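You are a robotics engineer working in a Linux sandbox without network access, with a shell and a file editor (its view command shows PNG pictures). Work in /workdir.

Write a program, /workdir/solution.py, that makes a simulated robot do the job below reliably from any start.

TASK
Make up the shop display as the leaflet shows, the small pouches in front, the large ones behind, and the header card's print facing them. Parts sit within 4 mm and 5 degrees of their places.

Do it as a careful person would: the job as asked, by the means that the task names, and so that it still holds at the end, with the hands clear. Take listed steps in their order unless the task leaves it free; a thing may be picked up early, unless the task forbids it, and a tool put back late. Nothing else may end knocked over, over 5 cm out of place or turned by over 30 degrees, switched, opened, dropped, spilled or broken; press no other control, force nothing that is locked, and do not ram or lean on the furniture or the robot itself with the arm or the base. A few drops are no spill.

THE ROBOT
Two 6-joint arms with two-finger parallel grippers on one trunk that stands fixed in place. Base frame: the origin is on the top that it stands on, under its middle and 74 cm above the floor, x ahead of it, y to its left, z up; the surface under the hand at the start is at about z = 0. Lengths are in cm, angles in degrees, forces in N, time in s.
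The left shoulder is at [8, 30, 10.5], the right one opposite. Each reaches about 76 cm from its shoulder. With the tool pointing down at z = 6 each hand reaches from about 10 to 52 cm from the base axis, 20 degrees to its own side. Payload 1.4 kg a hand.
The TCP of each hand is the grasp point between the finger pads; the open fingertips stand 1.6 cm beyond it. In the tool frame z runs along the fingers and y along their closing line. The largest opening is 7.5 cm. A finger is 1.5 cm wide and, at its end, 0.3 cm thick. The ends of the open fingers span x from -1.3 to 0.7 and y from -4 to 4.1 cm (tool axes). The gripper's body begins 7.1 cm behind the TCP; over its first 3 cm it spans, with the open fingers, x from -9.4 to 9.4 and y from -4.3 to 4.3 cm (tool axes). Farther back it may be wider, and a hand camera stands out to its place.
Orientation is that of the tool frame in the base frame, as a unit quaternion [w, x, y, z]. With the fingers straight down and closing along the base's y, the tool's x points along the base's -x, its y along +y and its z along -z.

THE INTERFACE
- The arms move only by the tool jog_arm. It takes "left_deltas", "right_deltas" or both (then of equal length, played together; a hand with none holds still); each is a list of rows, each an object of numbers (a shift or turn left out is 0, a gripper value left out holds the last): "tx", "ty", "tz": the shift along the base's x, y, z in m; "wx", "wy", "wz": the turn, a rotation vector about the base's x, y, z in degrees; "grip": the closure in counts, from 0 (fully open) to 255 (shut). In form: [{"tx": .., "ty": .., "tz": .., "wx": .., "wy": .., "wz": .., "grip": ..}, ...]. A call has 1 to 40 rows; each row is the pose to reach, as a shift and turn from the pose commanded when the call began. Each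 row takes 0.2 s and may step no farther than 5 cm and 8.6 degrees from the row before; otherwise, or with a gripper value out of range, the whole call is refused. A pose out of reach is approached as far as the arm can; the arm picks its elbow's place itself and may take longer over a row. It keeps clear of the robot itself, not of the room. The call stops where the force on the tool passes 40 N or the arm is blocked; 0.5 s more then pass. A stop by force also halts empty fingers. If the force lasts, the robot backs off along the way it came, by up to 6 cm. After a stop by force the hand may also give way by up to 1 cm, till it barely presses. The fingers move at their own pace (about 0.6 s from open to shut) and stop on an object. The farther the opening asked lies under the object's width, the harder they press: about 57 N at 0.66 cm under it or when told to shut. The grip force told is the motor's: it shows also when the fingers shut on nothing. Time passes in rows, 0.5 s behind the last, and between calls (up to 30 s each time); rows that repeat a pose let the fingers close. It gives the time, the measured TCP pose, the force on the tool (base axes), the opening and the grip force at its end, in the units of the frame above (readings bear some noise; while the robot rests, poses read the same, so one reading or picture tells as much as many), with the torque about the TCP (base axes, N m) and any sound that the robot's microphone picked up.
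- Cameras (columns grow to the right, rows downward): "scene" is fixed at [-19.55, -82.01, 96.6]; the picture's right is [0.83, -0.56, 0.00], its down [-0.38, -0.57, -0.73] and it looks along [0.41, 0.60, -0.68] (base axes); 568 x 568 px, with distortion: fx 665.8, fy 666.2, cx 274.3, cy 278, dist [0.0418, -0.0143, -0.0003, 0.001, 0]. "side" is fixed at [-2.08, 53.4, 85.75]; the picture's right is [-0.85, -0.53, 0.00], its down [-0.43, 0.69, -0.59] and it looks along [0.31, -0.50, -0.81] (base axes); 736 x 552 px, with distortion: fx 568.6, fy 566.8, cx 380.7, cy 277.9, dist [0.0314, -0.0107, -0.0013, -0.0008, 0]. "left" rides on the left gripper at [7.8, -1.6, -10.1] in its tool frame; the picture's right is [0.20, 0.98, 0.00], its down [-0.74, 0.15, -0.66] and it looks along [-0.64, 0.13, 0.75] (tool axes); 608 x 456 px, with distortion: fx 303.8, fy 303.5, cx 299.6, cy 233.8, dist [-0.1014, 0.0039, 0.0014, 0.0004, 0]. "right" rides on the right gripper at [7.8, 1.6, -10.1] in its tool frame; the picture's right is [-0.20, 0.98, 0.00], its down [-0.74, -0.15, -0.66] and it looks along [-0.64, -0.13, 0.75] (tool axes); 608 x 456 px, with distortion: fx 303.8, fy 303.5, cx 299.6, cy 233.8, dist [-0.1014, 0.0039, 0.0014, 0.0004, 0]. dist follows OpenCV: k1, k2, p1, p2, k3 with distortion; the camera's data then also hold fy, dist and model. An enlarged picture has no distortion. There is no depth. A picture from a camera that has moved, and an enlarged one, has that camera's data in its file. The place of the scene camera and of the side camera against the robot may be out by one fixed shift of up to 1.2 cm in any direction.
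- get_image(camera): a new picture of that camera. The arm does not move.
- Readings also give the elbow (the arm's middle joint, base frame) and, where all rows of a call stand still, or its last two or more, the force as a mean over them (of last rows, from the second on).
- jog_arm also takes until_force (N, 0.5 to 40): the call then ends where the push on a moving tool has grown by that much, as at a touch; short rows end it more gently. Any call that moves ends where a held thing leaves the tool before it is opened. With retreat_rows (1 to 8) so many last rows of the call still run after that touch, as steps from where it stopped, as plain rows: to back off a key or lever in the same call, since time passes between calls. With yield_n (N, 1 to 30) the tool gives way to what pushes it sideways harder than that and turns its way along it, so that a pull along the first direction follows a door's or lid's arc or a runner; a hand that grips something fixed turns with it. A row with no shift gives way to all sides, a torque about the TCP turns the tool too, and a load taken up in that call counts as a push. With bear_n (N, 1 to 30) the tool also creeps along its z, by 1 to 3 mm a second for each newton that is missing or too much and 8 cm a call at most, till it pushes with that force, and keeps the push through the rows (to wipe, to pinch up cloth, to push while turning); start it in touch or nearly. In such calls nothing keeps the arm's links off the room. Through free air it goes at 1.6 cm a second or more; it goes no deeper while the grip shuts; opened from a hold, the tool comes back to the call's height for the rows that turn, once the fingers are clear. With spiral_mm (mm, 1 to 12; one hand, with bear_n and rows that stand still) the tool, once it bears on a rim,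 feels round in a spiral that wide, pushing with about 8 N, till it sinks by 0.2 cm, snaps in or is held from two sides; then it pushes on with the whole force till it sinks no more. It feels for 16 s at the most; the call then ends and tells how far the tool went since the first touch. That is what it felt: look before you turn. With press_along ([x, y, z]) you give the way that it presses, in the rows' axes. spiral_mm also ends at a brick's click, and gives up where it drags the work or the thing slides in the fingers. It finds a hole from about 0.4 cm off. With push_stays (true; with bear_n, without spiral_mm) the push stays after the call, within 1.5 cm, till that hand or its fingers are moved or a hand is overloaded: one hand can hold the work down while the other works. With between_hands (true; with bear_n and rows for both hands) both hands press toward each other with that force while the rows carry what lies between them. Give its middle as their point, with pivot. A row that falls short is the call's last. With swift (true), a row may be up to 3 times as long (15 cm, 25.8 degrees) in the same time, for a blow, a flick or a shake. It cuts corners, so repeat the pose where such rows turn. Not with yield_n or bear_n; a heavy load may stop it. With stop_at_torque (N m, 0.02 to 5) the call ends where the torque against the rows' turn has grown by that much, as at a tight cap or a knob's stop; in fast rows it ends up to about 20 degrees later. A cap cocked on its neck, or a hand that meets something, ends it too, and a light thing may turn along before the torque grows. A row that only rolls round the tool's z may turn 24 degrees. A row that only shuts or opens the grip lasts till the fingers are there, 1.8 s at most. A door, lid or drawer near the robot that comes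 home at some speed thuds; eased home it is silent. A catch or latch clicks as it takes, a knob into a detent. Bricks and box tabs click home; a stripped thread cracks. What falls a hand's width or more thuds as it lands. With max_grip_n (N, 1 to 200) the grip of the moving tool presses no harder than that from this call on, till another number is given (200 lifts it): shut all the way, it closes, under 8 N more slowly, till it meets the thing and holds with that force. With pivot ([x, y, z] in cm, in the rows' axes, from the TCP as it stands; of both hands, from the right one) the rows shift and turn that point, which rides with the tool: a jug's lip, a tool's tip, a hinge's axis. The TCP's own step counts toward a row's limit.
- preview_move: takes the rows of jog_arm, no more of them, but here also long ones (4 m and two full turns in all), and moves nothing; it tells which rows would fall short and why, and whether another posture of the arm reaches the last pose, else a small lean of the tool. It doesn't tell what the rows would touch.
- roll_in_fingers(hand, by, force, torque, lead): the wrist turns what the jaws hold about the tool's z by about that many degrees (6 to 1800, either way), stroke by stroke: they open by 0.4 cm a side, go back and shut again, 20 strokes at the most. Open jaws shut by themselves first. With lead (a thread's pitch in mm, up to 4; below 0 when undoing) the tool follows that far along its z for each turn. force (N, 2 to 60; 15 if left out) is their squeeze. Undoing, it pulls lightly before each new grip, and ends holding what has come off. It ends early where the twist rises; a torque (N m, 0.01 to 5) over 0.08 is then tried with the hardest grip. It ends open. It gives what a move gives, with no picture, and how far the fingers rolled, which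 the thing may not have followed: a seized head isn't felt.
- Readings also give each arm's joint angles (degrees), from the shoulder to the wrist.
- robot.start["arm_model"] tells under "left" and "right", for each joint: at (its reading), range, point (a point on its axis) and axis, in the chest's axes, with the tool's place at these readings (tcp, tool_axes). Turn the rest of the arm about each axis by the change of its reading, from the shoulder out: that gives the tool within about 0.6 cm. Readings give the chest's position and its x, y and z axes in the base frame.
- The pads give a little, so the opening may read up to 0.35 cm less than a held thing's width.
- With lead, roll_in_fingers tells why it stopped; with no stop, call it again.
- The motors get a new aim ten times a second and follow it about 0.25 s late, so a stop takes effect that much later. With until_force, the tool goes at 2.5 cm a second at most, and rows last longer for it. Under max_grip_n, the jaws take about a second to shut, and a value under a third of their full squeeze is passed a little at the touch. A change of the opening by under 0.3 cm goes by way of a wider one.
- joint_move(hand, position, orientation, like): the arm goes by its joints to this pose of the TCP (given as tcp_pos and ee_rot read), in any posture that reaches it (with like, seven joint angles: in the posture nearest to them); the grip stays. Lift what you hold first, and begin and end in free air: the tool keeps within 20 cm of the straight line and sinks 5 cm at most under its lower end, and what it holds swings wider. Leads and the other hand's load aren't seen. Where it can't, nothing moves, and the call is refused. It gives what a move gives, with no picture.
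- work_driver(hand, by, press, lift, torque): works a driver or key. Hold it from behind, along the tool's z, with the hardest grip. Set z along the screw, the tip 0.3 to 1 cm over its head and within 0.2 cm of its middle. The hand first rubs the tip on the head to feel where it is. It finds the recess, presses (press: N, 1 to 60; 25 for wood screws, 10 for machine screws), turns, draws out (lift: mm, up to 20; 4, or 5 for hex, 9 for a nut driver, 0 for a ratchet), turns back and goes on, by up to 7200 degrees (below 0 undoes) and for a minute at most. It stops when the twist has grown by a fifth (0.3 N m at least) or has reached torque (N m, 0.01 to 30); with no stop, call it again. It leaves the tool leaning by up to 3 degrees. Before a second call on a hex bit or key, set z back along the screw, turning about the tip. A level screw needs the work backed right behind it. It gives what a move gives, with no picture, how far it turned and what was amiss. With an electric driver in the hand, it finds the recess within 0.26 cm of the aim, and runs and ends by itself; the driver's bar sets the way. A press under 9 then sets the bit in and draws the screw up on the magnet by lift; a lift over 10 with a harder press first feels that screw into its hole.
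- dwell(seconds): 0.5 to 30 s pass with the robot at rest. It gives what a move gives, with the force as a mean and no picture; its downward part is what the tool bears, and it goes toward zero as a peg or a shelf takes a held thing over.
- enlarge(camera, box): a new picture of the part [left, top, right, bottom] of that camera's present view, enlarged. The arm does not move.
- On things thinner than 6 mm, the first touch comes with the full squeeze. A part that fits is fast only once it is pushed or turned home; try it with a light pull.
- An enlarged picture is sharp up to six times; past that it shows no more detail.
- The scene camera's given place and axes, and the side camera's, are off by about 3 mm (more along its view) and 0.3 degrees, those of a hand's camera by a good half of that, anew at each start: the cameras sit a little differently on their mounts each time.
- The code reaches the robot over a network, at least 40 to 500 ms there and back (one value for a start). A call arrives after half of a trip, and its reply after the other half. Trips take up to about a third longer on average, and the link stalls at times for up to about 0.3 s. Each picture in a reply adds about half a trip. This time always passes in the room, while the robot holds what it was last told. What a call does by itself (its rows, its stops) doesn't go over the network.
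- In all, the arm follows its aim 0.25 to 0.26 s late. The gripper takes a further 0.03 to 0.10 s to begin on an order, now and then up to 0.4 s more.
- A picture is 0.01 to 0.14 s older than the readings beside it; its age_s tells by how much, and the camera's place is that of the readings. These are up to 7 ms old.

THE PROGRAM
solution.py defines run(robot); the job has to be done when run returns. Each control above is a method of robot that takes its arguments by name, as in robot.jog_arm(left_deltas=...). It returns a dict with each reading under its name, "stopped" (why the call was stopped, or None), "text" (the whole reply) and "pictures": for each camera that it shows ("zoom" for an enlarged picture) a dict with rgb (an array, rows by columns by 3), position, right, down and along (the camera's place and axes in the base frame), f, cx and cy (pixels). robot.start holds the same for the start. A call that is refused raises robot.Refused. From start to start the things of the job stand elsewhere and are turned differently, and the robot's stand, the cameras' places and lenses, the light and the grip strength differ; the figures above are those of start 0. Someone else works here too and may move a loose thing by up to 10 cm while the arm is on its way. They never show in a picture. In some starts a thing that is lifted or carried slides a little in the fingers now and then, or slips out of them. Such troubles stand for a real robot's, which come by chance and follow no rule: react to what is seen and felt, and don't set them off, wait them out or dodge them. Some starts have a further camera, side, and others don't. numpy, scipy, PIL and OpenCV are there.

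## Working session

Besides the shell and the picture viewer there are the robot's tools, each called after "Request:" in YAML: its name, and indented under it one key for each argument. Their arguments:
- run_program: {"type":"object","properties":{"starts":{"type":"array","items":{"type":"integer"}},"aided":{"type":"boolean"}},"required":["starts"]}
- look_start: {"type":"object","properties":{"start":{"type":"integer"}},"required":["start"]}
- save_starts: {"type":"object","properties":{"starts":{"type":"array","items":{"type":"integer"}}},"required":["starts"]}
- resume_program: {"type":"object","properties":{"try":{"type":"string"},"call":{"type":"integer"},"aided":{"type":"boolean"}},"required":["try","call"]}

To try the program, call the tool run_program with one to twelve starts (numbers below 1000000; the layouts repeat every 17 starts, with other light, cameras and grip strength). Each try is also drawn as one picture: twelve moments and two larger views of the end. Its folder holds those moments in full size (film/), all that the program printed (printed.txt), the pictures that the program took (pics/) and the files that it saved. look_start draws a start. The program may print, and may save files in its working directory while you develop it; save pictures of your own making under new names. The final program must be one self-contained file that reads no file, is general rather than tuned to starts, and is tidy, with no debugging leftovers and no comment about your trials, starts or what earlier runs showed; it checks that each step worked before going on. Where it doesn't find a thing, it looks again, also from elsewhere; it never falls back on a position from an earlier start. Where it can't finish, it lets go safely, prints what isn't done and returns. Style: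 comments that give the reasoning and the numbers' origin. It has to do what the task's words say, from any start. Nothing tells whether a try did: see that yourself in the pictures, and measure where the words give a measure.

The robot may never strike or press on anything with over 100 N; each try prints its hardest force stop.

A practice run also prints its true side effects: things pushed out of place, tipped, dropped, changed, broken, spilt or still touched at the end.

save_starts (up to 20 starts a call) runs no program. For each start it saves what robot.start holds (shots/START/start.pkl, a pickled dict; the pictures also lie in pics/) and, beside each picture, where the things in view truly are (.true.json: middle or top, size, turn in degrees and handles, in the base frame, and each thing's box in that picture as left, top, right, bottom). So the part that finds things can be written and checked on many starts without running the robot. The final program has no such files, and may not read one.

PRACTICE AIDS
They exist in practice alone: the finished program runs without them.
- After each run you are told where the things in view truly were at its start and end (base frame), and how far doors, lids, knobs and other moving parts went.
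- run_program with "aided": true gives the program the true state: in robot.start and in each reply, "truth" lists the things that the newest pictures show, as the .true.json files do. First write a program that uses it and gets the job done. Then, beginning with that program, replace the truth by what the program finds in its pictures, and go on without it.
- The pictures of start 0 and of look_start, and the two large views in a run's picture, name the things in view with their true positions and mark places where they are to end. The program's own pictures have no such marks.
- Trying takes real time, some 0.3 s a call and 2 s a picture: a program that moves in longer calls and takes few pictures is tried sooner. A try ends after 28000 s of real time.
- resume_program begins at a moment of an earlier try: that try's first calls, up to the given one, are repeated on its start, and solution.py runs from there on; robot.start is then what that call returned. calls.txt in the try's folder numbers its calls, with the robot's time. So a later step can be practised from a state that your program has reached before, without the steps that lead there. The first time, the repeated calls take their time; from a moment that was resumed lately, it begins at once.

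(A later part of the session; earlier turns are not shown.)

```bash
cd /workdir; cat src/f_arm.py src/g_bench.py
```

```text
# ------------------------------------------------------------------------------- the arms

class Arm:
    """An arm with its gripper and camera. Its readings are out by degrees, so it keeps a model of
    their errors; angles q, the tool's pose and all goals are the true ones by that model."""

    # Spread of the errors: the joints' zeros, the twist of the arm's foot, that of the camera's mount.
    ERRORS = np.r_[np.array([1.2, 1.2, 1.2, 3.5, 2.5, 2.5]) * DEG, 1.8, 1.0, 0.7, np.array([0.5, 1.2, 0.3]) * DEG,
                   [0.25] * 3, [0.2 * DEG] * 3]
    # What the model leaves over: the gears' play and the links' sag.
    REST = spread(0.08, 0.2)

    def __init__(self, robot, hand):
        self.robot, self.hand, self.nominal = robot, hand, ARM_BASE[hand]
        self.note(robot.start)
        self.home, self.command = self.reading, forward(self.nominal, self.reading)
        self.lens = View(robot.start["pictures"][hand])
        self.mount = inv(self.command) @ self.lens.T
        self.lens.cover_gripper(self.command, FULL_OPENING)
        self.lead, self.sightings, self.wanted = np.zeros(6), [], self.reading
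        self.calibrate()

    def note(self, reply):
        R = Rotation.from_quat(np.roll(reply[f"{self.hand}_ee_rot"], -1)).as_matrix()
        self.reply, self.opening = reply, reply[f"{self.hand}_opening"]
        self.reading = inverse(self.nominal, pose(R, reply[f"{self.hand}_tcp_pos"]))

    @property
    def q(self):
        return self.reading + self.errors[:6]

    @property
    def aim(self):
        return self.wanted + self.errors[:6]

    @property
    def pose(self):
        return forward(self.base, self.q)

    def angles(self, T):
        return inverse(self.base, T)

    def room(self, q):
        """Angle left to the nearest joint limit; negative if beyond one or out of reach."""
        room = np.minimum(q - self.limits[:, 0], self.limits[:, 1] - q).min(-1)
        return np.where(usual_posture(q), room, -1.0)

    # The model of its errors

    def camera(self, reading, errors=None):
        errors = self.errors if errors is None else errors
        base = twist(errors[6:12], self.nominal[:3, 3]) @ self.nominal
        return forward(base, reading + errors[:6]) @ self.mount @ twist(errors[12:], np.zeros(3))

    def sensitivity(self, reading):
        """The camera's twist for one standard deviation of each error."""
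        T = self.camera(reading)
        return np.stack([difference(T, self.camera(reading, self.errors + step)) for step in np.diag(self.ERRORS / 100)], 1) * 100

    def calibrate(self):
        """Fit the errors to the sightings (reading, camera pose, information). Besides, the tool
        is within about a centimetre of its reading in the starting posture."""
        self.errors = np.zeros(len(self.ERRORS))
        for step in range(8):
            J, T = self.sensitivity(self.home), self.camera(self.home)
            lever = (T @ inv(self.mount) - T)[:3, 3]
            J = J[:3] + np.cross(J[3:].T, lever).T
            miss = forward(self.nominal, self.home)[:3, 3] - T[:3, 3] - lever
            A, b = np.eye(len(self.ERRORS)) + J.T @ J, J.T @ miss - self.errors / self.ERRORS
            for reading, T, information in self.sightings:
                J, miss = self.sensitivity(reading), difference(self.camera(reading), T)
                W = np.linalg.solve(np.eye(6) + information @ self.REST, information)
                if step > 2:
                    W = W / (1 + miss @ W @ miss / 20)
                A, b = A + J.T @ W @ J, b + J.T @ W @ miss
            self.errors = self.errors + np.linalg.solve(A, b) * self.ERRORS
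        self.doubt = np.linalg.inv(A)
        self.base = twist(self.errors[6:12], self.nominal[:3, 3]) @ self.nominal
        # The robot keeps its readings within their ranges; the hard stops lie 2 degrees past those.
        self.limits = LIMITS + np.clip(self.errors[:6, None], (-2 * DEG, -np.inf), (np.inf, 2 * DEG))

    # Looking

    def look(self):
        picture = self.robot.get_image(camera=self.hand)["pictures"][self.hand]
        self.reading = inverse(self.nominal, picture_pose(picture) @ inv(self.mount))
        view = View(picture, self.camera(self.reading))
        view.cover_gripper(self.pose, self.opening, 0.2 if self.sightings else 0.4)
        return view

    def preview(self, q):
        """The camera as it would stand at these angles, for telling what it would show."""
        self.lens.T = self.camera(q - self.errors[:6])
        return self.lens

    def viewpoints(self, target, nearest, farthest, count=1500):
        """Random reachable angles from which the camera has the target over the fingers."""
        offset = target - self.base[:3, 3]
        tools = pointing(np.arctan2(offset[1], offset[0]) + RNG.normal(size=count) * 50 * DEG,
                         RNG.uniform(-15, 85, count) * DEG, RNG.normal(size=count) * 15 * DEG)
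        sight = unit(np.c_[RNG.uniform(-0.2, 0.2, count), RNG.uniform(-0.3, -0.05, count), np.ones(count)])
        local = apply(self.mount, sight * RNG.uniform(nearest, farthest, (count, 1)))
        tools[:, :3, 3] = target - np.einsum("ijk,ik->ij", tools[:, :3, :3], local)
        q = self.angles(tools)
        return q[(self.room(q) > 8 * DEG) & (np.abs(q[:, 4]) < 60 * DEG)]

    # Moving

    def jog(self, poses, **extra):
        rows = [dict(zip(("tx", "ty", "tz", "wx", "wy", "wz"),
                         (difference(self.command, T) / np.repeat((100, DEG), 3)).tolist()), **extra) for T in poses]
        self.note(self.robot.jog_arm(**{f"{self.hand}_deltas": rows}))
        self.command = poses[-1]
        if self.reply["stopped"]:
            why = self.reply["stopped"]
            self.resume()
            raise Trouble(f"the {self.hand} arm was stopped: {why}")

    def resume(self):
        """After a stop the commanded pose isn't known; a move to where the tool is sets it."""
        self.command, self.lead, self.wanted = forward(self.nominal, self.reading), np.zeros(6), self.reading
        try:
            self.note(self.robot.joint_move(hand=self.hand, position=list(self.reply[f"{self.hand}_tcp_pos"]),
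                                            orientation=list(self.reply[f"{self.hand}_ee_rot"])))
        except self.robot.Refused:
            pass

    def follow(self, corners, pace=3.6):
        """Go through these angles, at most pace cm a row. The arm is a quarter second late, so
        each sharp corner is held for a row."""
        def commands(q):
            return forward(self.nominal, np.clip(q - self.errors[:6] + self.lead, *LIMITS.T))

        corners, poses = np.array(corners), []
        bends = np.r_[(unit(np.diff(corners[:-1], axis=0)) * unit(np.diff(corners[1:], axis=0))).sum(1) < 0.9, False]
        for a, b, bend in zip(corners, corners[1:], bends):
            fine = commands(np.linspace(a, b, 13))
            steps = np.array([difference(A, B) for A, B in zip(fine, fine[1:])])
            count = int(12 * max(norm(steps[:, :3]).max() / pace, norm(steps[:, 3:]).max() / (1.9 * pace * DEG))) + 1
            poses += [*commands(np.linspace(a, b, count + 1)[1:])] + [fine[-1]] * int(bend)
        poses[:1] = between(self.command, poses[0], 4.8, 8.3 * DEG)
        # In 22 rows the tool turns by less than half a turn, which a rotation vector can tell.
        for first in range(0, len(poses), 22):
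            self.jog(poses[first:first + 22])
        self.wanted = corners[-1] - self.errors[:6]

    def line(self, *goals, pace=1.0):
        """Straight from the last aim through the tool poses."""
        poses = [forward(self.base, self.aim)]
        for goal in goals:
            poses += between(poses[-1], goal, pace * 0.95, pace * 1.8 * DEG)
        q = self.angles(np.array(poses))
        if self.room(q).min() < -1.5 * DEG:
            raise Trouble(f"out of the {self.hand} arm's reach")
        self.follow(q, pace)

    def settle(self, points, tolerance=0.08, tries=4):
        """Friction leaves each joint some tenths of a degree short, so add what is missing to the
        command till these points of the tool frame are where the aim puts them."""
        for _ in range(tries):
            if norm(apply(self.pose, points) - apply(forward(self.base, self.aim), points)).max() < tolerance:
                break
            self.lead = np.clip(self.lead + self.aim - self.q, -1.2 * DEG, 1.2 * DEG)
            self.follow([self.aim] * 3)

    def relax(self):
        """Command the pose that it is in, so that it stops pressing and won't jump."""
        self.lead = np.zeros(6)
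        self.follow([self.q] * 2)

    def grip(self, opening):
        self.jog([self.command] * 3, grip=round(255 * (1 - opening / FULL_OPENING)))

    def column(self, T, height, pivot=(0, 0, 0)):
        """Angles for rising straight up from the tool pose T. Higher up the wrist can't point
        straight down, so the tool tilts outward, about the pivot (tool frame), as far as it must."""
        angles, tilt, centre = [self.angles(T)], 0.0, apply(T, pivot)
        axis = np.cross(unit((centre - self.base[:3, 3]) * (1, 1, 0)), UP)
        for z in np.linspace(0, height, int(height) + 2)[1:]:
            tilts = tilt + np.arange(0, 6, 0.5) * DEG
            q = self.angles(np.array([twist(np.r_[z * UP, axis * angle], centre) @ T for angle in tilts]))
            usable = np.flatnonzero(self.room(q) >= min(self.room(angles[0]), 4 * DEG))
            if not len(usable):
                break
            tilt = tilts[usable[0]]
            angles.append(q[usable[0]])
        return angles
# ------------------------------------------------------------------------- what is where

class Moved(Trouble):
    """Something isn't where it was last seen."""


class Thing:
    """A solid, placed in the frame of what carries it: tray, rack, an arm, or None for the table.
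    goal is its place in the tray."""

    def __init__(self, name, solid, goal=None, carrier=None, local=None):
        self.name, self.solid, self.goal, self.carrier, self.local = name, solid, goal, carrier, local
        self.round = isinstance(solid, Round)

    @property
    def known(self):
        return self.local is not None and (not isinstance(self.carrier, Thing) or self.carrier.known)

    @property
    def pose(self):
        return self.local if self.carrier is None else self.carrier.pose @ self.local

    def put(self, T, carrier=None):
        self.carrier, self.local = carrier, T if carrier is None else inv(carrier.pose) @ T

    def points(self, T=None):
        """A lattice over its bounding box."""
        lattice = list(itertools.product(*np.linspace(self.solid.low, self.solid.high, 3).T))
        return apply(self.pose if T is None else T, lattice)


def models(things):
    return [(thing.solid, thing.pose) for thing in things if thing.known]


def in_sight(view, points, others):
    """Which of the points the camera has in its picture, with none of the others before them."""
    return view.shows(points)[1] & (cast(others, view.eye, unit(points - view.eye))[0] > norm(points - view.eye) - 0.5)


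def behind(eye, points, centres, radii):
    """Which of the points are hidden from the eye by spheres; there may be a stack of sets of those."""
    along = (centres - eye) @ unit(points - eye).T
    return ((norm(centres - eye)[..., None] ** 2 - along ** 2 < radii[:, None] ** 2) & (along < norm(points - eye))).any(-2)


RIM = np.array([(x, y, TRAY_HEIGHT) for x in np.linspace(-13, 13, 5) for y in np.linspace(-10, 10, 5) if abs(x) > 12 or abs(y) > 9])
TRAY_BOXES = [((-TRAY_X, -TRAY_Y, 0), (TRAY_X, TRAY_Y, FLOOR)), ((-TRAY_X, -TRAY_Y, 0), (TRAY_X, WALL - TRAY_Y, TRAY_HEIGHT)),
              ((-TRAY_X, SLOT_Y - 0.5, 0), (TRAY_X, TRAY_Y, TRAY_HEIGHT)),
              ((-TRAY_X, -TRAY_Y, 0), (WALL - TRAY_X, TRAY_Y, TRAY_HEIGHT)), ((TRAY_X - WALL, -TRAY_Y, 0), (TRAY_X, TRAY_Y, TRAY_HEIGHT))]
# The leaflet stands with its foot near the back wall; the side wall is over 54 cm to its left.
WALL_BOXES = [((LEAFLET_FOOT + 1, -150, 0), (60, 150, 150)), ((-150, 54, 0), (60, 100, 150))]
TALLEST = {"pouch": 11.0, "card": 17.5}


class Bench:
    """The things and the arms: where they are, and the moves and looks that keep that known."""

    def __init__(self, robot):
        self.robot, self.arms = robot, [Arm(robot, hand) for hand in ARM_BASE]
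        self.lenses = {name: View(picture) for name, picture in robot.start["pictures"].items() if name not in ARM_BASE}
        self.tray, self.rack, self.leaflet = Thing("tray", TRAY), Thing("rack", RACK), Thing("leaflet", LEAFLET)
        goals = [shift(x, ROW_Y[1], FLOOR) @ turn(2, np.pi / 2) for x in CROSS_X] + [shift(0, y, FLOOR) for y in (*GUIDE_Y, SLOT_Y)]
        names = [f"short divider {n}" for n in (1, 2, 3)] + [f"long divider {n}" for n in (1, 2)] + ["header card"]
        self.cards = [Thing(name, solid, goal, self.rack, T) for name, goal, (solid, T) in zip(names, goals, RACKED)]
        self.pouches = [Thing(f"{size} {word} pouch", make_pouch(height, colour), shift(x, y, FLOOR))
                        for size, height, y in zip(("small", "medium", "large"), POUCH_HEIGHTS, ROW_Y)
                        for (colour, word), x in zip(COLOURS.items(), COLUMN_X)]
        self.things = [self.tray, self.rack, self.leaflet] + self.cards + self.pouches

    def other(self, arm):
        return self.arms[arm is self.arms[0]]

    def group(self, carrier):
        return [thing for thing in self.things if thing is carrier or thing.carrier is carrier]

    def but(self, things):
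        return models(thing for thing in self.things if thing not in things)

    # Keeping clear

    def spheres(self, arm, opening=None):
        load = [(*apply(thing.local, row[:3]), row[3]) for thing in self.group(arm) for row in spheres_in(thing.solid)]
        return spheres_of(arm.hand, arm.opening if opening is None else opening, load)

    def body(self, arm, q=None):
        """Centres and radii of the arm's spheres."""
        spheres = self.spheres(arm)
        return place_spheres(links(arm.base, arm.q if q is None else q), spheres), spheres[:, 4]

    def obstacles(self, arm, leave_out=(), postures=None, floor=0.0):
        """All that the arm could meet; the other arm as it stands, or in the given postures."""
        other, boxes = self.other(arm), []
        rods = MAST + [(other.base[:3, 3] * (1, 1, 0), other.base[:3, 3], 5.0)]
        for q in [other.q] if postures is None else postures:
            rods += [(centre, centre, radius + 0.5) for centre, radius in zip(*self.body(other, q)) if radius > 0.8]
        for thing in self.things:
            if not thing.known or thing in leave_out or thing.carrier is arm:
                continue
            if thing.round:
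                rods.append((*apply(thing.pose, [UP, UP * (thing.solid.high[2] - POUCH_RADIUS)]), POUCH_RADIUS))
            elif thing is self.tray:
                boxes += [(thing.pose, *box) for box in TRAY_BOXES]
            elif thing is self.leaflet:
                boxes.append((thing.pose @ turn(1, LEAFLET_LEAN), (-0.8, -LEAFLET_HALF - 0.5, 0), (1, LEAFLET_HALF + 0.5, LEAFLET_LENGTH + 0.5)))
                boxes.append((thing.pose, (7, -LEAFLET_HALF, 0), (LEAFLET_FOOT, LEAFLET_HALF, 10)))
                boxes += [(thing.pose, *box) for box in WALL_BOXES]
            else:
                boxes.append((thing.pose, thing.solid.low, thing.solid.high))
        # Behind the arms' feet nothing is in any picture.
        boxes.append((np.eye(4), (-60, -150, 0), (-25, 150, 150)))
        return Obstacles(boxes, rods, floor)

    def floor(self):
        """How high the hands must stay for the sake of things not found yet."""
        return max([TALLEST["pouch" if thing.round else "card"] for thing in self.cards + self.pouches if not thing.known] + [0])

    def planner(self, arm, floor=0.0, **choices):
        return Planner(arm, self.spheres(arm), self.obstacles(arm, floor=max(floor, self.floor()), **choices))

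    def travel(self, arm, q, margin=2.0, floor=0.0):
        planner = self.planner(arm, floor)
        try:
            corners = planner.way(arm.q, q, margin)
        except Trouble:
            corners = planner.way(arm.q, q, margin * 0.55)
        arm.lead = np.zeros(6)
        arm.follow(corners)

    def park(self, arm, points, weights=1.0, postures=()):
        """Raise the arm to where it hides least of the points from the fixed cameras, and is clear
        of the other arm in these postures too."""
        side = np.sign(arm.nominal[1, 3])
        q = np.array([(side * swing, *rest, 0, 0) for swing in range(-30, 76, 13)
                      for rest in ((-35, 35, 20), (-55, 30, 30), (-35, 0, 50), (-15, 0, 30))]) * DEG
        q = q[arm.room(q) > 0]
        clearance = self.planner(arm, TALLEST["card"], postures=[self.other(arm).q, *postures]).clearance(q)
        centres, radii = self.body(arm, q)
        cost = 2 * np.maximum(5 - clearance, 0) + 0.01 * norm(q - arm.q)
        for lens in self.lenses.values():
            cost += (behind(lens.eye, points, centres, radii + 1.5) * weights).mean(1)
        self.travel(arm, q[cost.argmin()], 3.0)

    # Looking

    def cover(self, view, own=None):
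        for arm in self.arms:
            spheres = spheres_of(arm.hand, arm.opening)
            spheres = spheres[spheres[:, 0] <= 2] if arm is own else spheres
            view.cover_spheres(place_spheres(links(arm.base, arm.q), spheres), spheres[:, 4] + (0.4 if arm.sightings else 1.2))
        for a, b, radius in MAST + [(arm.base[:3, 3] * (1, 1, 0), arm.base[:3, 3] + (1, 0, 6), 4.5) for arm in self.arms]:
            view.cover_spheres(np.linspace(a, b, 20), [radius] * 20)
        return view

    def look(self, arm):
        return self.cover(arm.look(), arm)

    def fixed_views(self, points=None):
        """New pictures of the fixed cameras; given points, enlargements from those that have them."""
        views = []
        for name, lens in self.lenses.items():
            if points is None:
                picture = self.robot.get_image(camera=name)["pictures"][name]
            elif lens.shows(points)[1].mean() > 0.6:
                pixels = lens.project(points)[0]
                box = np.clip([pixels.min(0) - 8, pixels.max(0) + 8], 0, (lens.width, lens.height))
                picture = self.robot.enlarge(camera=name, box=box.ravel().astype(int).tolist())["pictures"]["zoom"]
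            else:
                continue
            views.append(self.cover(View(picture, lens.T)))
            views[-1].lens = lens
        return views

    def register(self, view, covariance):
        """Put a picture's camera where the tray in it says that it is."""
        group = self.group(self.tray)
        fit = Fit([view], models(group), self.but(group), view.eye, covariance)
        if fit.good:
            view.T = inv(fit.M) @ view.T
        return fit

    def follow_up(self, views, thing, covariance):
        """Fit a thing that stands on the table, with all in it, near where it was last seen."""
        group, T = self.group(thing), flatten(thing.pose)
        fit = Fit(views, moved(T @ inv(thing.pose), models(group)), self.but(group), T[:3, 3], covariance)
        if fit.good:
            thing.put(fit.M @ T)
        return fit

    def viewpoint(self, arm, points, leave_out, reach=(22, 36), merit=None, postures=()):
        """Angles, in free air, from which the hand's camera sees the points best. The other arm
        is to be in the postures meanwhile, and in the last of them for the picture."""
        postures = [self.other(arm).q, *postures]
        q = np.vstack([arm.q, arm.viewpoints(points.mean(0), *reach)])
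        q = q[self.planner(arm, TALLEST["pouch"], postures=postures).clearance(q) > (3 if arm.sightings else 5)][:120]
        if not len(q):
            raise Trouble(f"the {arm.hand} hand has nowhere to look from")
        others, scores = self.but(leave_out), []
        blockers = place_spheres(links(self.other(arm).base, postures[-1]), ARM_SPHERES), ARM_SPHERES[:, 4] + 1
        for angles in q:
            view = arm.preview(angles)
            seen = in_sight(view, points, others) & ~behind(view.eye, points, *blockers)
            scores.append(seen.mean() ** 2 * (merit(angles, view) if merit else 1) / (1 + 0.05 * norm(angles - arm.q)))
        return q[np.argmax(scores)]
```

```bash
cd /workdir; cat src/h_survey.py src/i_handle.py src/j_job.py
```

```text
# ----------------------------------------------------------------------- finding it all

TABLE_PLACES = {"tray": grid((12, 56), (-24, 42), 2), "rack": grid((10, 72), (-20, 66), 2),
                "leaflet": grid((36, 76), (-24, 50), 2.5), "pouch": grid((0, 68), (-52, 36), 1.2)}
WORK_AREA = grid((10, 60), (-40, 60), 5) + 3 * UP
# A pouch in clear view of one camera gains 60 to 125.
SEEN_POUCH = 35


class Surveyor(Bench):
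    """Finds the things in the fixed cameras' pictures, and with the hands' where those don't do."""

    def get_bearings(self):
        views = [self.cover(View(self.robot.start["pictures"][name])) for name in self.lenses]
        self.locate_leaflet(views)
        # A hand may start right beside things, so it first goes straight up.
        for arm in self.arms:
            arm.follow(arm.column(arm.pose, 26 - arm.pose[2, 3]), 2.0)
        views = self.overview()
        self.locate_leaflet(views)
        self.locate_tray(views)
        self.locate_rack(views)
        self.locate_pouches(views)
        for arm in self.arms:
            self.calibrate(arm)
        self.complete(views)

    def overview(self, points=WORK_AREA, before=()):
        """Fixed pictures with the arms out of the way, most of all of what was hidden before."""
        weights = 0.15 ** sum(view.shows(points)[1] for view in before)
        for arm in self.arms:
            self.park(arm, points, weights)
        return self.fixed_views()

    def locate_leaflet(self, views):
        _, T = find_leaflet(views, TABLE_PLACES["leaflet"], [])
        fitted, fit = best_fitting(views, [T], [(LEAFLET, np.eye(4))], [], spread((0.8, 0.8, 0.6), (0.4, 0.4, 1.5)))
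        self.leaflet.put(fitted if fit.good else T)

    def locate_tray(self, views):
        """The tray fixes the frame of all else: the cameras are put where it shows them to be."""
        group = self.group(self.tray)
        contents = [(TRAY, np.eye(4))] + [(thing.solid, thing.local) for thing in group[1:]]
        for _ in range(3):
            survey, others = Survey(views), self.but(group)
            T, _ = find_tray(survey, survey.layer(others), TABLE_PLACES["tray"], contents, others)
            zooms = self.fixed_views(self.tray.points(T)) or views
            T, fit = best_fitting(zooms, [T, T @ turn(2, np.pi)], contents, others, spread(0.7, (0.4, 0.4, 1.5)))
            if fit.good and fit.expected > 300:
                break
            views += self.overview(before=views)
        if not fit.good:
            raise Trouble("the tray can't be found")
        self.tray.put(T)
        for zoom in zooms:
            self.register(zoom, spread(1.0, 0.3))
            zoom.lens.T = zoom.T
        for view in views:
            view.T = view.lens.T

    def locate_rack(self, views):
        group, survey = self.group(self.rack), Survey(views)
        contents = [(RACK, np.eye(4))] + [(card.solid, card.local) for card in group[1:]]
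        others = self.but(group)
        T, fit = find_rack(survey, survey.layer(others), TABLE_PLACES["rack"], contents, others)
        self.rack.local = T if fit.good else None

    def locate_pouches(self, views):
        """Those outside the tray. One that shows too little is put down as not found."""
        loose, survey = [pouch for pouch in self.pouches if pouch.carrier is None], Survey(views)
        found = find_pouches(survey, survey.layer(self.but(loose)), TABLE_PLACES["pouch"], [pouch.solid for pouch in loose])
        for pouch, (gain, place) in zip(loose, found):
            pouch.local = shift(*place) if gain > SEEN_POUCH else None

    def complete(self, views):
        """Look with the hands for what is still missing, where the pictures so far showed least."""
        points = grid((4, 68), (-48, 64), 4) + 3 * UP
        points = points[self.obstacles(self.arms[0], postures=[]).distance(points) > 1]
        tried = np.ones(len(points))
        for _ in range(6):
            # The pouches stand together, and the rack is to the left of the tray.
            if not self.rack.known:
                locate, near, far = self.locate_rack, [self.tray.pose[:3, 3] + (5, 30, 0)], 25
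            elif not all(pouch.known for pouch in self.pouches):
                locate, near, far = self.locate_pouches, [thing.pose[:3, 3] for thing in [self.tray] + self.pouches if thing.known], 8
            else:
                return
            need = (tried * np.exp(-norm(points[:, None] - near).min(1) / far)
                    * 0.3 ** sum(in_sight(view, points, self.but(())) for view in views))
            patches = norm(points[:, None] - points) < 11
            patch = patches[(patches @ need).argmax()]
            tried[patch] *= 0.3
            arm = self.arms[int(points[patch, 1].mean() < 0)]
            self.travel(arm, self.viewpoint(arm, points[patch], (), (28, 42)), 3, TALLEST["pouch"])
            views.append(self.look(arm))
            locate(views)

    def calibrate(self, arm):
        """Learn the arm's errors from looks at the tray, each from where the model is least sure."""
        def news(q, view):
            J = arm.sensitivity(q - arm.errors[:6])
            return np.linalg.slogdet(np.eye(6) + np.linalg.solve(2 * arm.REST, J @ arm.doubt @ J.T))[1]

        arm.sightings = []
        arm.calibrate()
        for _ in range(12):
            q = self.viewpoint(arm, apply(self.tray.pose, RIM), [self.tray], merit=news)
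            self.travel(arm, q, 3 if arm.sightings else 4.5, TALLEST["pouch"])
            view = self.look(arm)
            J = arm.sensitivity(arm.reading)
            self.register(view, 2.5 * J @ arm.doubt @ J.T + 4 * arm.REST)
            fit = self.register(view, 9 * arm.REST)
            if fit.good:
                arm.sightings.append((arm.reading, view.T, fit.information))
                arm.calibrate()
            if len(arm.sightings) == 6:
                return self.park(arm, WORK_AREA)
        raise Trouble(f"the {arm.hand} hand's camera doesn't find the tray")
# ------------------------------------------------------------------- picking and placing

# grip: the tool in the thing's frame. before, after: its bearing (yaw, lean) where it is taken and
# where it is left. place: a spot on the table, or None for its goal.
Plan = namedtuple("Plan", "cost arm grip before after place")
TIPS = np.array([(0, 0, 1.6), (0, 0, -1.6)])
DEPTH = TRAY_HEIGHT - FLOOR


def grips_of(thing):
    """Ways to hold it, and what speaks against each: a long lever and a slanting tool."""
    top = thing.solid.high[2]
    if thing.round:
        # The pads then lie on the band, where the pouch is a plain cylinder.
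        rows = [(0, top - 2.0, 0, tilt) for tilt in (-10, 0, 8, 16, 24, 32, 40)]
    elif thing.solid is HEADER:
        rows = itertools.product((-11.2, -10, -8.5, -7, -5, -2.5, 0, 2.5, 5, 7, 8.5, 10, 11.2),
                                 (5, 7, 9, 10.5, 12, 13.5, 15), (0, 180), range(-100, 101, 10))
    else:
        # Between the slots, and 2.2 cm deep.
        rows = itertools.product((-9.5, -3.2, 3.2, 9.5) if thing.solid is LONG else (-6.2, -0.8, 0, 0.8, 6.2),
                                 [top - 0.6], (0, 180), range(-24, 49, 8))
    x, z, yaw, tilt = np.array(list(rows), float).T
    grips = shifts(np.c_[x, 0 * x, z]) @ pointing(yaw * DEG, tilt * DEG)
    costs = (tilt / (70 if thing.solid is HEADER else 25)) ** 2 + (x / 9) ** 2
    if not thing.round:
        # The card has to stay a centimetre before the gripper's body and the camera's bracket.
        local = np.array([apply(inv(grip), spheres_in(thing.solid)[:, :3]) for grip in grips])
        x, z = local[..., 0], local[..., 2]
        costs[((z < -5) & (x > -11) & (x < 2) | (z < -8.2) & (x > -11) & (x < 11.5)).any(1)] = np.inf
    return grips[np.isfinite(costs)], costs[np.isfinite(costs)]


def bearings(thing, taking):
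    """A pouch may face any way and a divider either way. Cards may lean a little, which helps
    the wrist and gets the gripper's body past the header."""
    if thing.round:
        return np.array([(yaw, 0) for yaw in range(0, 360, 15)]) * DEG
    return np.array(list(itertools.product((0,) if taking or thing.solid is HEADER else (0, 180), (0, -3, 3, -9, 9)))) * DEG


def posed(T, bearing, height, depth):
    """A thing at T, turned to its bearing and raised. A slot of this depth has 1 mm of play, so a
    card can lean the more, the less of it is in."""
    most = 0.1 / max(depth - height, 0.5)
    return shift(z=height) @ T @ turn(2, bearing[..., 0]) @ turn(0, np.clip(bearing[..., 1], -most, most))


def upright(thing):
    return thing.pose @ turn(0, -np.arcsin(thing.local[2, 1]))


def backing(arm, thing, tools):
    """The tool poses from which the open hand comes to these, and to which it goes back. They
    tilt outward where the wrist can't do otherwise."""
    if thing.solid is HEADER:
        backed = tools @ shift(z=-8)
    else:
        # Over a pouch the fingertips are then higher than any other pouch.
        height = np.maximum(13.3 - tools[..., 2, 3], 4.8) if thing.round else np.full(tools.shape[:-2], 5.5)
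        backed = shifts(height[..., None] * UP) @ tools
    flat = backed.reshape(-1, 4, 4)
    step = Rotation.from_rotvec(5 * DEG * np.cross(unit((flat[:, :3, 3] - arm.base[:3, 3]) * (1, 1, 0)), UP)).as_matrix()
    for _ in range(5):
        short = arm.angles(flat)[:, 3] > arm.limits[3, 1] - 5 * DEG
        flat[short, :3, :3] = step[short] @ flat[short, :3, :3]
    return flat.reshape(backed.shape)


def gape(thing, taking):
    """The fingers' opening round it."""
    return (6.8, 5.8)[not taking] if thing.round else (4.5, 2.6)[not taking] if thing.solid is HEADER else (2.2, 1.5)[not taking]


class Handler(Surveyor):
    """Takes a thing and sets it down, measuring each step in close-up pictures."""

    # Choosing how

    def rate(self, arm, thing, T, grips, taking):
        """For each grip on the thing at T, its least cost from near obstacles and joint limits,
        and the bearing that gives it."""
        choices, depth = bearings(thing, taking), RACK_DEPTH if taking else DEPTH
        low, middle, high = (posed(T, choices, height, depth)[:, None] @ grips for height in (0, depth / 2, depth + 1))
        backed = backing(arm, thing, low)
        q = arm.angles(np.stack([low, middle, high, backed]))
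        room, costs = arm.room(q).min(0), np.full(low.shape[:2], np.inf)
        within = room > 2.5 * DEG
        if within.any():
            planner = Planner(arm, spheres_of(arm.hand, gape(thing, taking)), self.obstacles(arm, [thing], postures=[]))
            clearance = np.min([planner.clearance(part[within]) for part in (q[0], q[2], q[3], (q[0] + q[3]) / 2)], 0)
            costs[within] = (np.where(clearance > 0.1, 1.5 * np.maximum(1.5 - clearance, 0) ** 2, np.inf)
                             + np.maximum(1.5 - room[within] / (8 * DEG), 0) ** 2)
        costs += (choices[:, 1, None] / (9 * DEG)) ** 2
        return costs.min(0), choices[costs.argmin(0)]

    def plan(self, thing):
        """The best plan to bring it to its goal; a pouch may be set down on the way for the other
        hand, or for another grip."""
        grips, costs = grips_of(thing)
        takes = {arm: self.rate(arm, thing, upright(thing), grips, True) for arm in self.arms}
        leaves = {arm: self.rate(arm, thing, self.tray.pose @ thing.goal, grips, False) for arm in self.arms}

        def best(arm, take, leave, place=None):
            total = costs + take[0] + leave[0]
            return Plan(total.min(), arm, *(part[total.argmin()] for part in (grips, take[1], leave[1])), place)

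        plans = [best(arm, takes[arm], leaves[arm]) for arm in self.arms]
        if thing.round and min(plan.cost for plan in plans) > 3.5:
            first, second = (min(self.arms, key=lambda arm: (costs + rates[arm][0]).min()) for rates in (takes, leaves))
            for place in self.free_spots(thing, first, second):
                there = best(first, takes[first], self.rate(first, thing, place, grips, False), place)
                onward = best(second, self.rate(second, thing, place, grips, True), leaves[second])
                plans.append(there._replace(cost=there.cost + onward.cost + 1.5))
        plan = min(plans, key=lambda plan: plan.cost)
        if not np.isfinite(plan.cost):
            raise Trouble(f"no hand can bring the {thing.name} to its place")
        return plan

    def free_spots(self, thing, *arms):
        """Spots in good reach of the arms, between things that are known to stand on the table."""
        standing = [other.pose[:2, 3] for other in self.things if other.known] + [arm.base[:2, 3] for arm in self.arms]
        hull, spots = ConvexHull(standing).equations, grid((10, 50), (-36, 36), 2)
        spots = spots[(spots[:, :2] @ hull[:, :2].T + hull[:, 2] < 0).all(1) & (norm(spots - thing.pose[:3, 3]) > 5)]
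        room = self.obstacles(arms[0], [thing], postures=[]).distance(spots + 4.5 * UP)
        reach = np.max([np.abs(norm(spots[:, :2] - arm.base[:2, 3]) - 31) for arm in arms], 0)
        costs, chosen = np.where(room > 4.2, reach, np.inf), []
        while len(chosen) < 8 and np.isfinite(costs.min()):
            chosen.append(spots[costs.argmin()])
            costs[norm(spots - chosen[-1]) < 3.5] = np.inf
        return shifts(np.reshape(chosen, (-1, 3)))

    def source(self, thing, plan, height=0.0):
        return posed(upright(thing), plan.before, height, RACK_DEPTH)

    def target(self, thing, plan, height=0.0):
        return posed(self.tray.pose @ thing.goal if plan.place is None else plan.place, plan.after, height, DEPTH)

    def make_room(self, thing, plan):
        """The other hand keeps out of the way; when a card is to go in, it watches from the side."""
        arm, watcher, T = plan.arm, self.other(plan.arm), self.target(thing, plan)
        tools, hover = np.array([self.source(thing, plan), T]) @ plan.grip, self.target(thing, plan, DEPTH + 0.6)
        postures = arm.angles(np.array([*backing(arm, thing, tools), *tools, hover @ plan.grip]))
        if thing.round:
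            way = np.vstack([np.linspace(postures[0], postures[1], 4), postures])
            if self.planner(watcher, postures=way).clearance(watcher.q) < 2.5:
                self.park(watcher, thing.points(T), postures=way)
            return

        def broadside(_, view):
            return (0.2 + abs(unit(view.eye - T[:3, 3]) @ T[:3, 1])) / norm(view.eye - T[:3, 3])

        points = np.vstack([thing.points(hover)[::3], apply(self.tray.pose, RIM)])
        q = self.viewpoint(watcher, points, self.group(self.tray), (26, 48), broadside, postures)
        if norm(q - watcher.q) > 0:
            self.travel(watcher, q, 2.5)

    # Measuring

    def sight(self, arm, thing):
        """Find a thing exactly, as this arm reckons, before it is gripped."""
        view = self.look(arm)
        carrier = thing.carrier
        if carrier is not None and not self.follow_up([view], carrier, spread((1.0, 1.0, 0.4), (0.6, 0.6, 2.5))).good:
            raise Moved(f"the {carrier.name} isn't where it was")
        T, others = thing.pose, self.but([thing])
        if thing.round:
            T, colour = shift(*T[:2, 3], 0) if carrier is None else T, thing.solid.materials[0]
            fits = {height: Fit([view], [(make_pouch(height, colour), T)], others, T[:3, 3], spread((0.9, 0.9, 0.3), (0.8, 0.8, 0)))
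                    for height in POUCH_HEIGHTS}
            fit = fits[thing.solid.high[2]]
            if not fit.good or fit.share < max(other.share for other in fits.values()) - 0.05:
                raise Moved(f"the {thing.name} isn't where it was")
        else:
            fit = Fit([view], [(thing.solid, T)], others, T[:3, 3], spread((0.3, 0.05, 0.05), (1.0, 0.1, 0.2), T))
        if fit.good:
            thing.put(fit.M @ T, carrier)

    def views_of_tray(self, arm, thing, watched):
        """Pictures whose cameras are all placed by the tray, as this arm reckons it."""
        view = self.look(arm)
        views = [view] if self.follow_up([view], self.tray, spread((0.6, 0.6, 0.3), (0.5, 0.5, 1.2))).good else []
        if watched or not views:
            for view in [self.look(self.other(arm))] + self.fixed_views(np.vstack([self.tray.points(), thing.points()])):
                R = np.eye(6)
                R[:3, 3:] = np.cross(np.eye(3), view.eye - self.tray.pose[:3, 3]).T
                if self.register(view, R @ spread(0.5, 0.6) @ R.T).good:
                    views.append(view)
        if not views:
            raise Moved("the tray isn't where it was")
        return views

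    def measure(self, arm, thing, views):
        """Find how the thing lies in the fingers. The pads fix its plane; within that it can slip."""
        T, tool = thing.pose, arm.pose
        fit = Fit(views, [(thing.solid, T)], self.but([thing]), tool[:3, 3], spread((0.5, 0.25, 0.5), (0.8, 3, 0.6), tool))
        if not fit.good:
            raise Trouble(f"the {thing.name} isn't seen in the fingers")
        thing.put(fit.M @ T, arm)

    # Moving things

    def fetch(self, thing, plan):
        arm = plan.arm
        arm.grip(gape(thing, True))
        self.travel(arm, arm.angles(backing(arm, thing, self.source(thing, plan) @ plan.grip)))
        self.sight(arm, thing)
        tool, lifted = (self.source(thing, plan, height) @ plan.grip for height in (0, RACK_DEPTH + 1))
        backed = backing(arm, thing, tool)
        arm.line(backed, between(tool, backed, 1.0)[2], pace=1.5)
        arm.settle(TIPS, 0.2, 2)
        arm.line(tool)
        arm.settle(TIPS, 0.15, 2)
        arm.grip(0)
        if thing.round and not 3.7 < arm.opening < 4.8:
            raise Trouble(f"the fingers missed the {thing.name}")
        thing.carrier, thing.local = arm, inv(plan.grip)
        arm.line(lifted, pace=0.8)
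        arm.follow(arm.column(lifted, 3.5, thing.local[:3, 3]), 1.5)

    def bring(self, thing, plan):
        """Carry it to a centimetre over the tray's rim."""
        arm = plan.arm
        hover = self.target(thing, plan, DEPTH + 1.0) @ inv(thing.local)
        column = arm.column(hover, 2.0, thing.local[:3, 3])
        self.travel(arm, column[-1])
        arm.follow(column[::-1], 1.0)

    def let_go(self, thing, carrier):
        arm = thing.carrier
        thing.put(thing.pose, carrier)
        arm.relax()
        arm.grip(gape(thing, False))
        arm.line(backing(arm, thing, forward(arm.base, arm.aim)), pace=1.5)

    def stand(self, pouch, plan):
        arm = plan.arm

        def lower(height, tolerance):
            arm.line(self.target(pouch, plan, height) @ inv(pouch.local))
            arm.settle([pouch.local[:3, 3]], tolerance)

        def remeasure():
            self.measure(arm, pouch, self.views_of_tray(arm, pouch, False) if plan.place is None else [self.look(arm)])

        remeasure()
        lower(DEPTH + 0.7, 0.25)
        lower(0.45, 0.12)
        arm.line(shift(z=-0.5) @ forward(arm.base, arm.aim), pace=0.4)
        self.let_go(pouch, self.tray if plan.place is None else None)

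    def insert(self, card, plan):
        """A card is only 2 mm shorter than its place. So one end goes in first, a little inside
        its wall, and slides up to that; the other end is then sure to clear its own."""
        arm, half = plan.arm, card.solid.high[0]
        play = 0.2 if card.solid is HEADER else 0.1

        def tool(end, height, inside, rise):
            slope = shift(end * (half + play - inside)) @ turn(1, end * rise / (2 * half)) @ shift(-end * half)
            return self.target(card, plan, height) @ slope @ inv(card.local)

        def go(*where, tolerance=0.12, tries=3):
            arm.line(tool(end, *where), pace=0.6)
            arm.settle(apply(card.local, [(-half, 0, 0), (half, 0, 0)]), tolerance, tries)

        end = max((-1, 1), key=lambda end: arm.room(arm.angles(tool(end, DEPTH + 0.6, 0.28, 1.0))))
        self.measure(arm, card, self.views_of_tray(arm, card, True))
        go(DEPTH + 0.6, 0.28, 1.0, tries=4)
        self.measure(arm, card, self.views_of_tray(arm, card, True))
        go(DEPTH + 0.25, 0.28, 1.0, tries=4)
        go(DEPTH - 0.6, 0.28, 1.0, tries=2)
        go(DEPTH - 0.6, -0.12, 1.0, tries=3)
        go(DEPTH - 1.2, -0.12, 0.0, tries=2)
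        go(0.3, play, 0.0, tries=1)
        go(-0.3, play, 0.0, tries=0)
        self.measure(arm, card, self.views_of_tray(arm, card, True))
        self.let_go(card, self.tray)
        card.local = card.goal @ turn(2, plan.after[0])

    def move(self, thing):
        plan = self.plan(thing)
        self.make_room(thing, plan)
        self.fetch(thing, plan)
        self.bring(thing, plan)
        (self.stand if thing.round else self.insert)(thing, plan)
        return plan
# --------------------------------------------------------------------------------- the job

def run(robot):
    bench = Handler(robot)
    bench.get_bearings()
    for thing in bench.cards[3:5] + bench.cards[:3] + bench.pouches + bench.cards[5:]:
        while bench.move(thing).place is not None:
            pass
```

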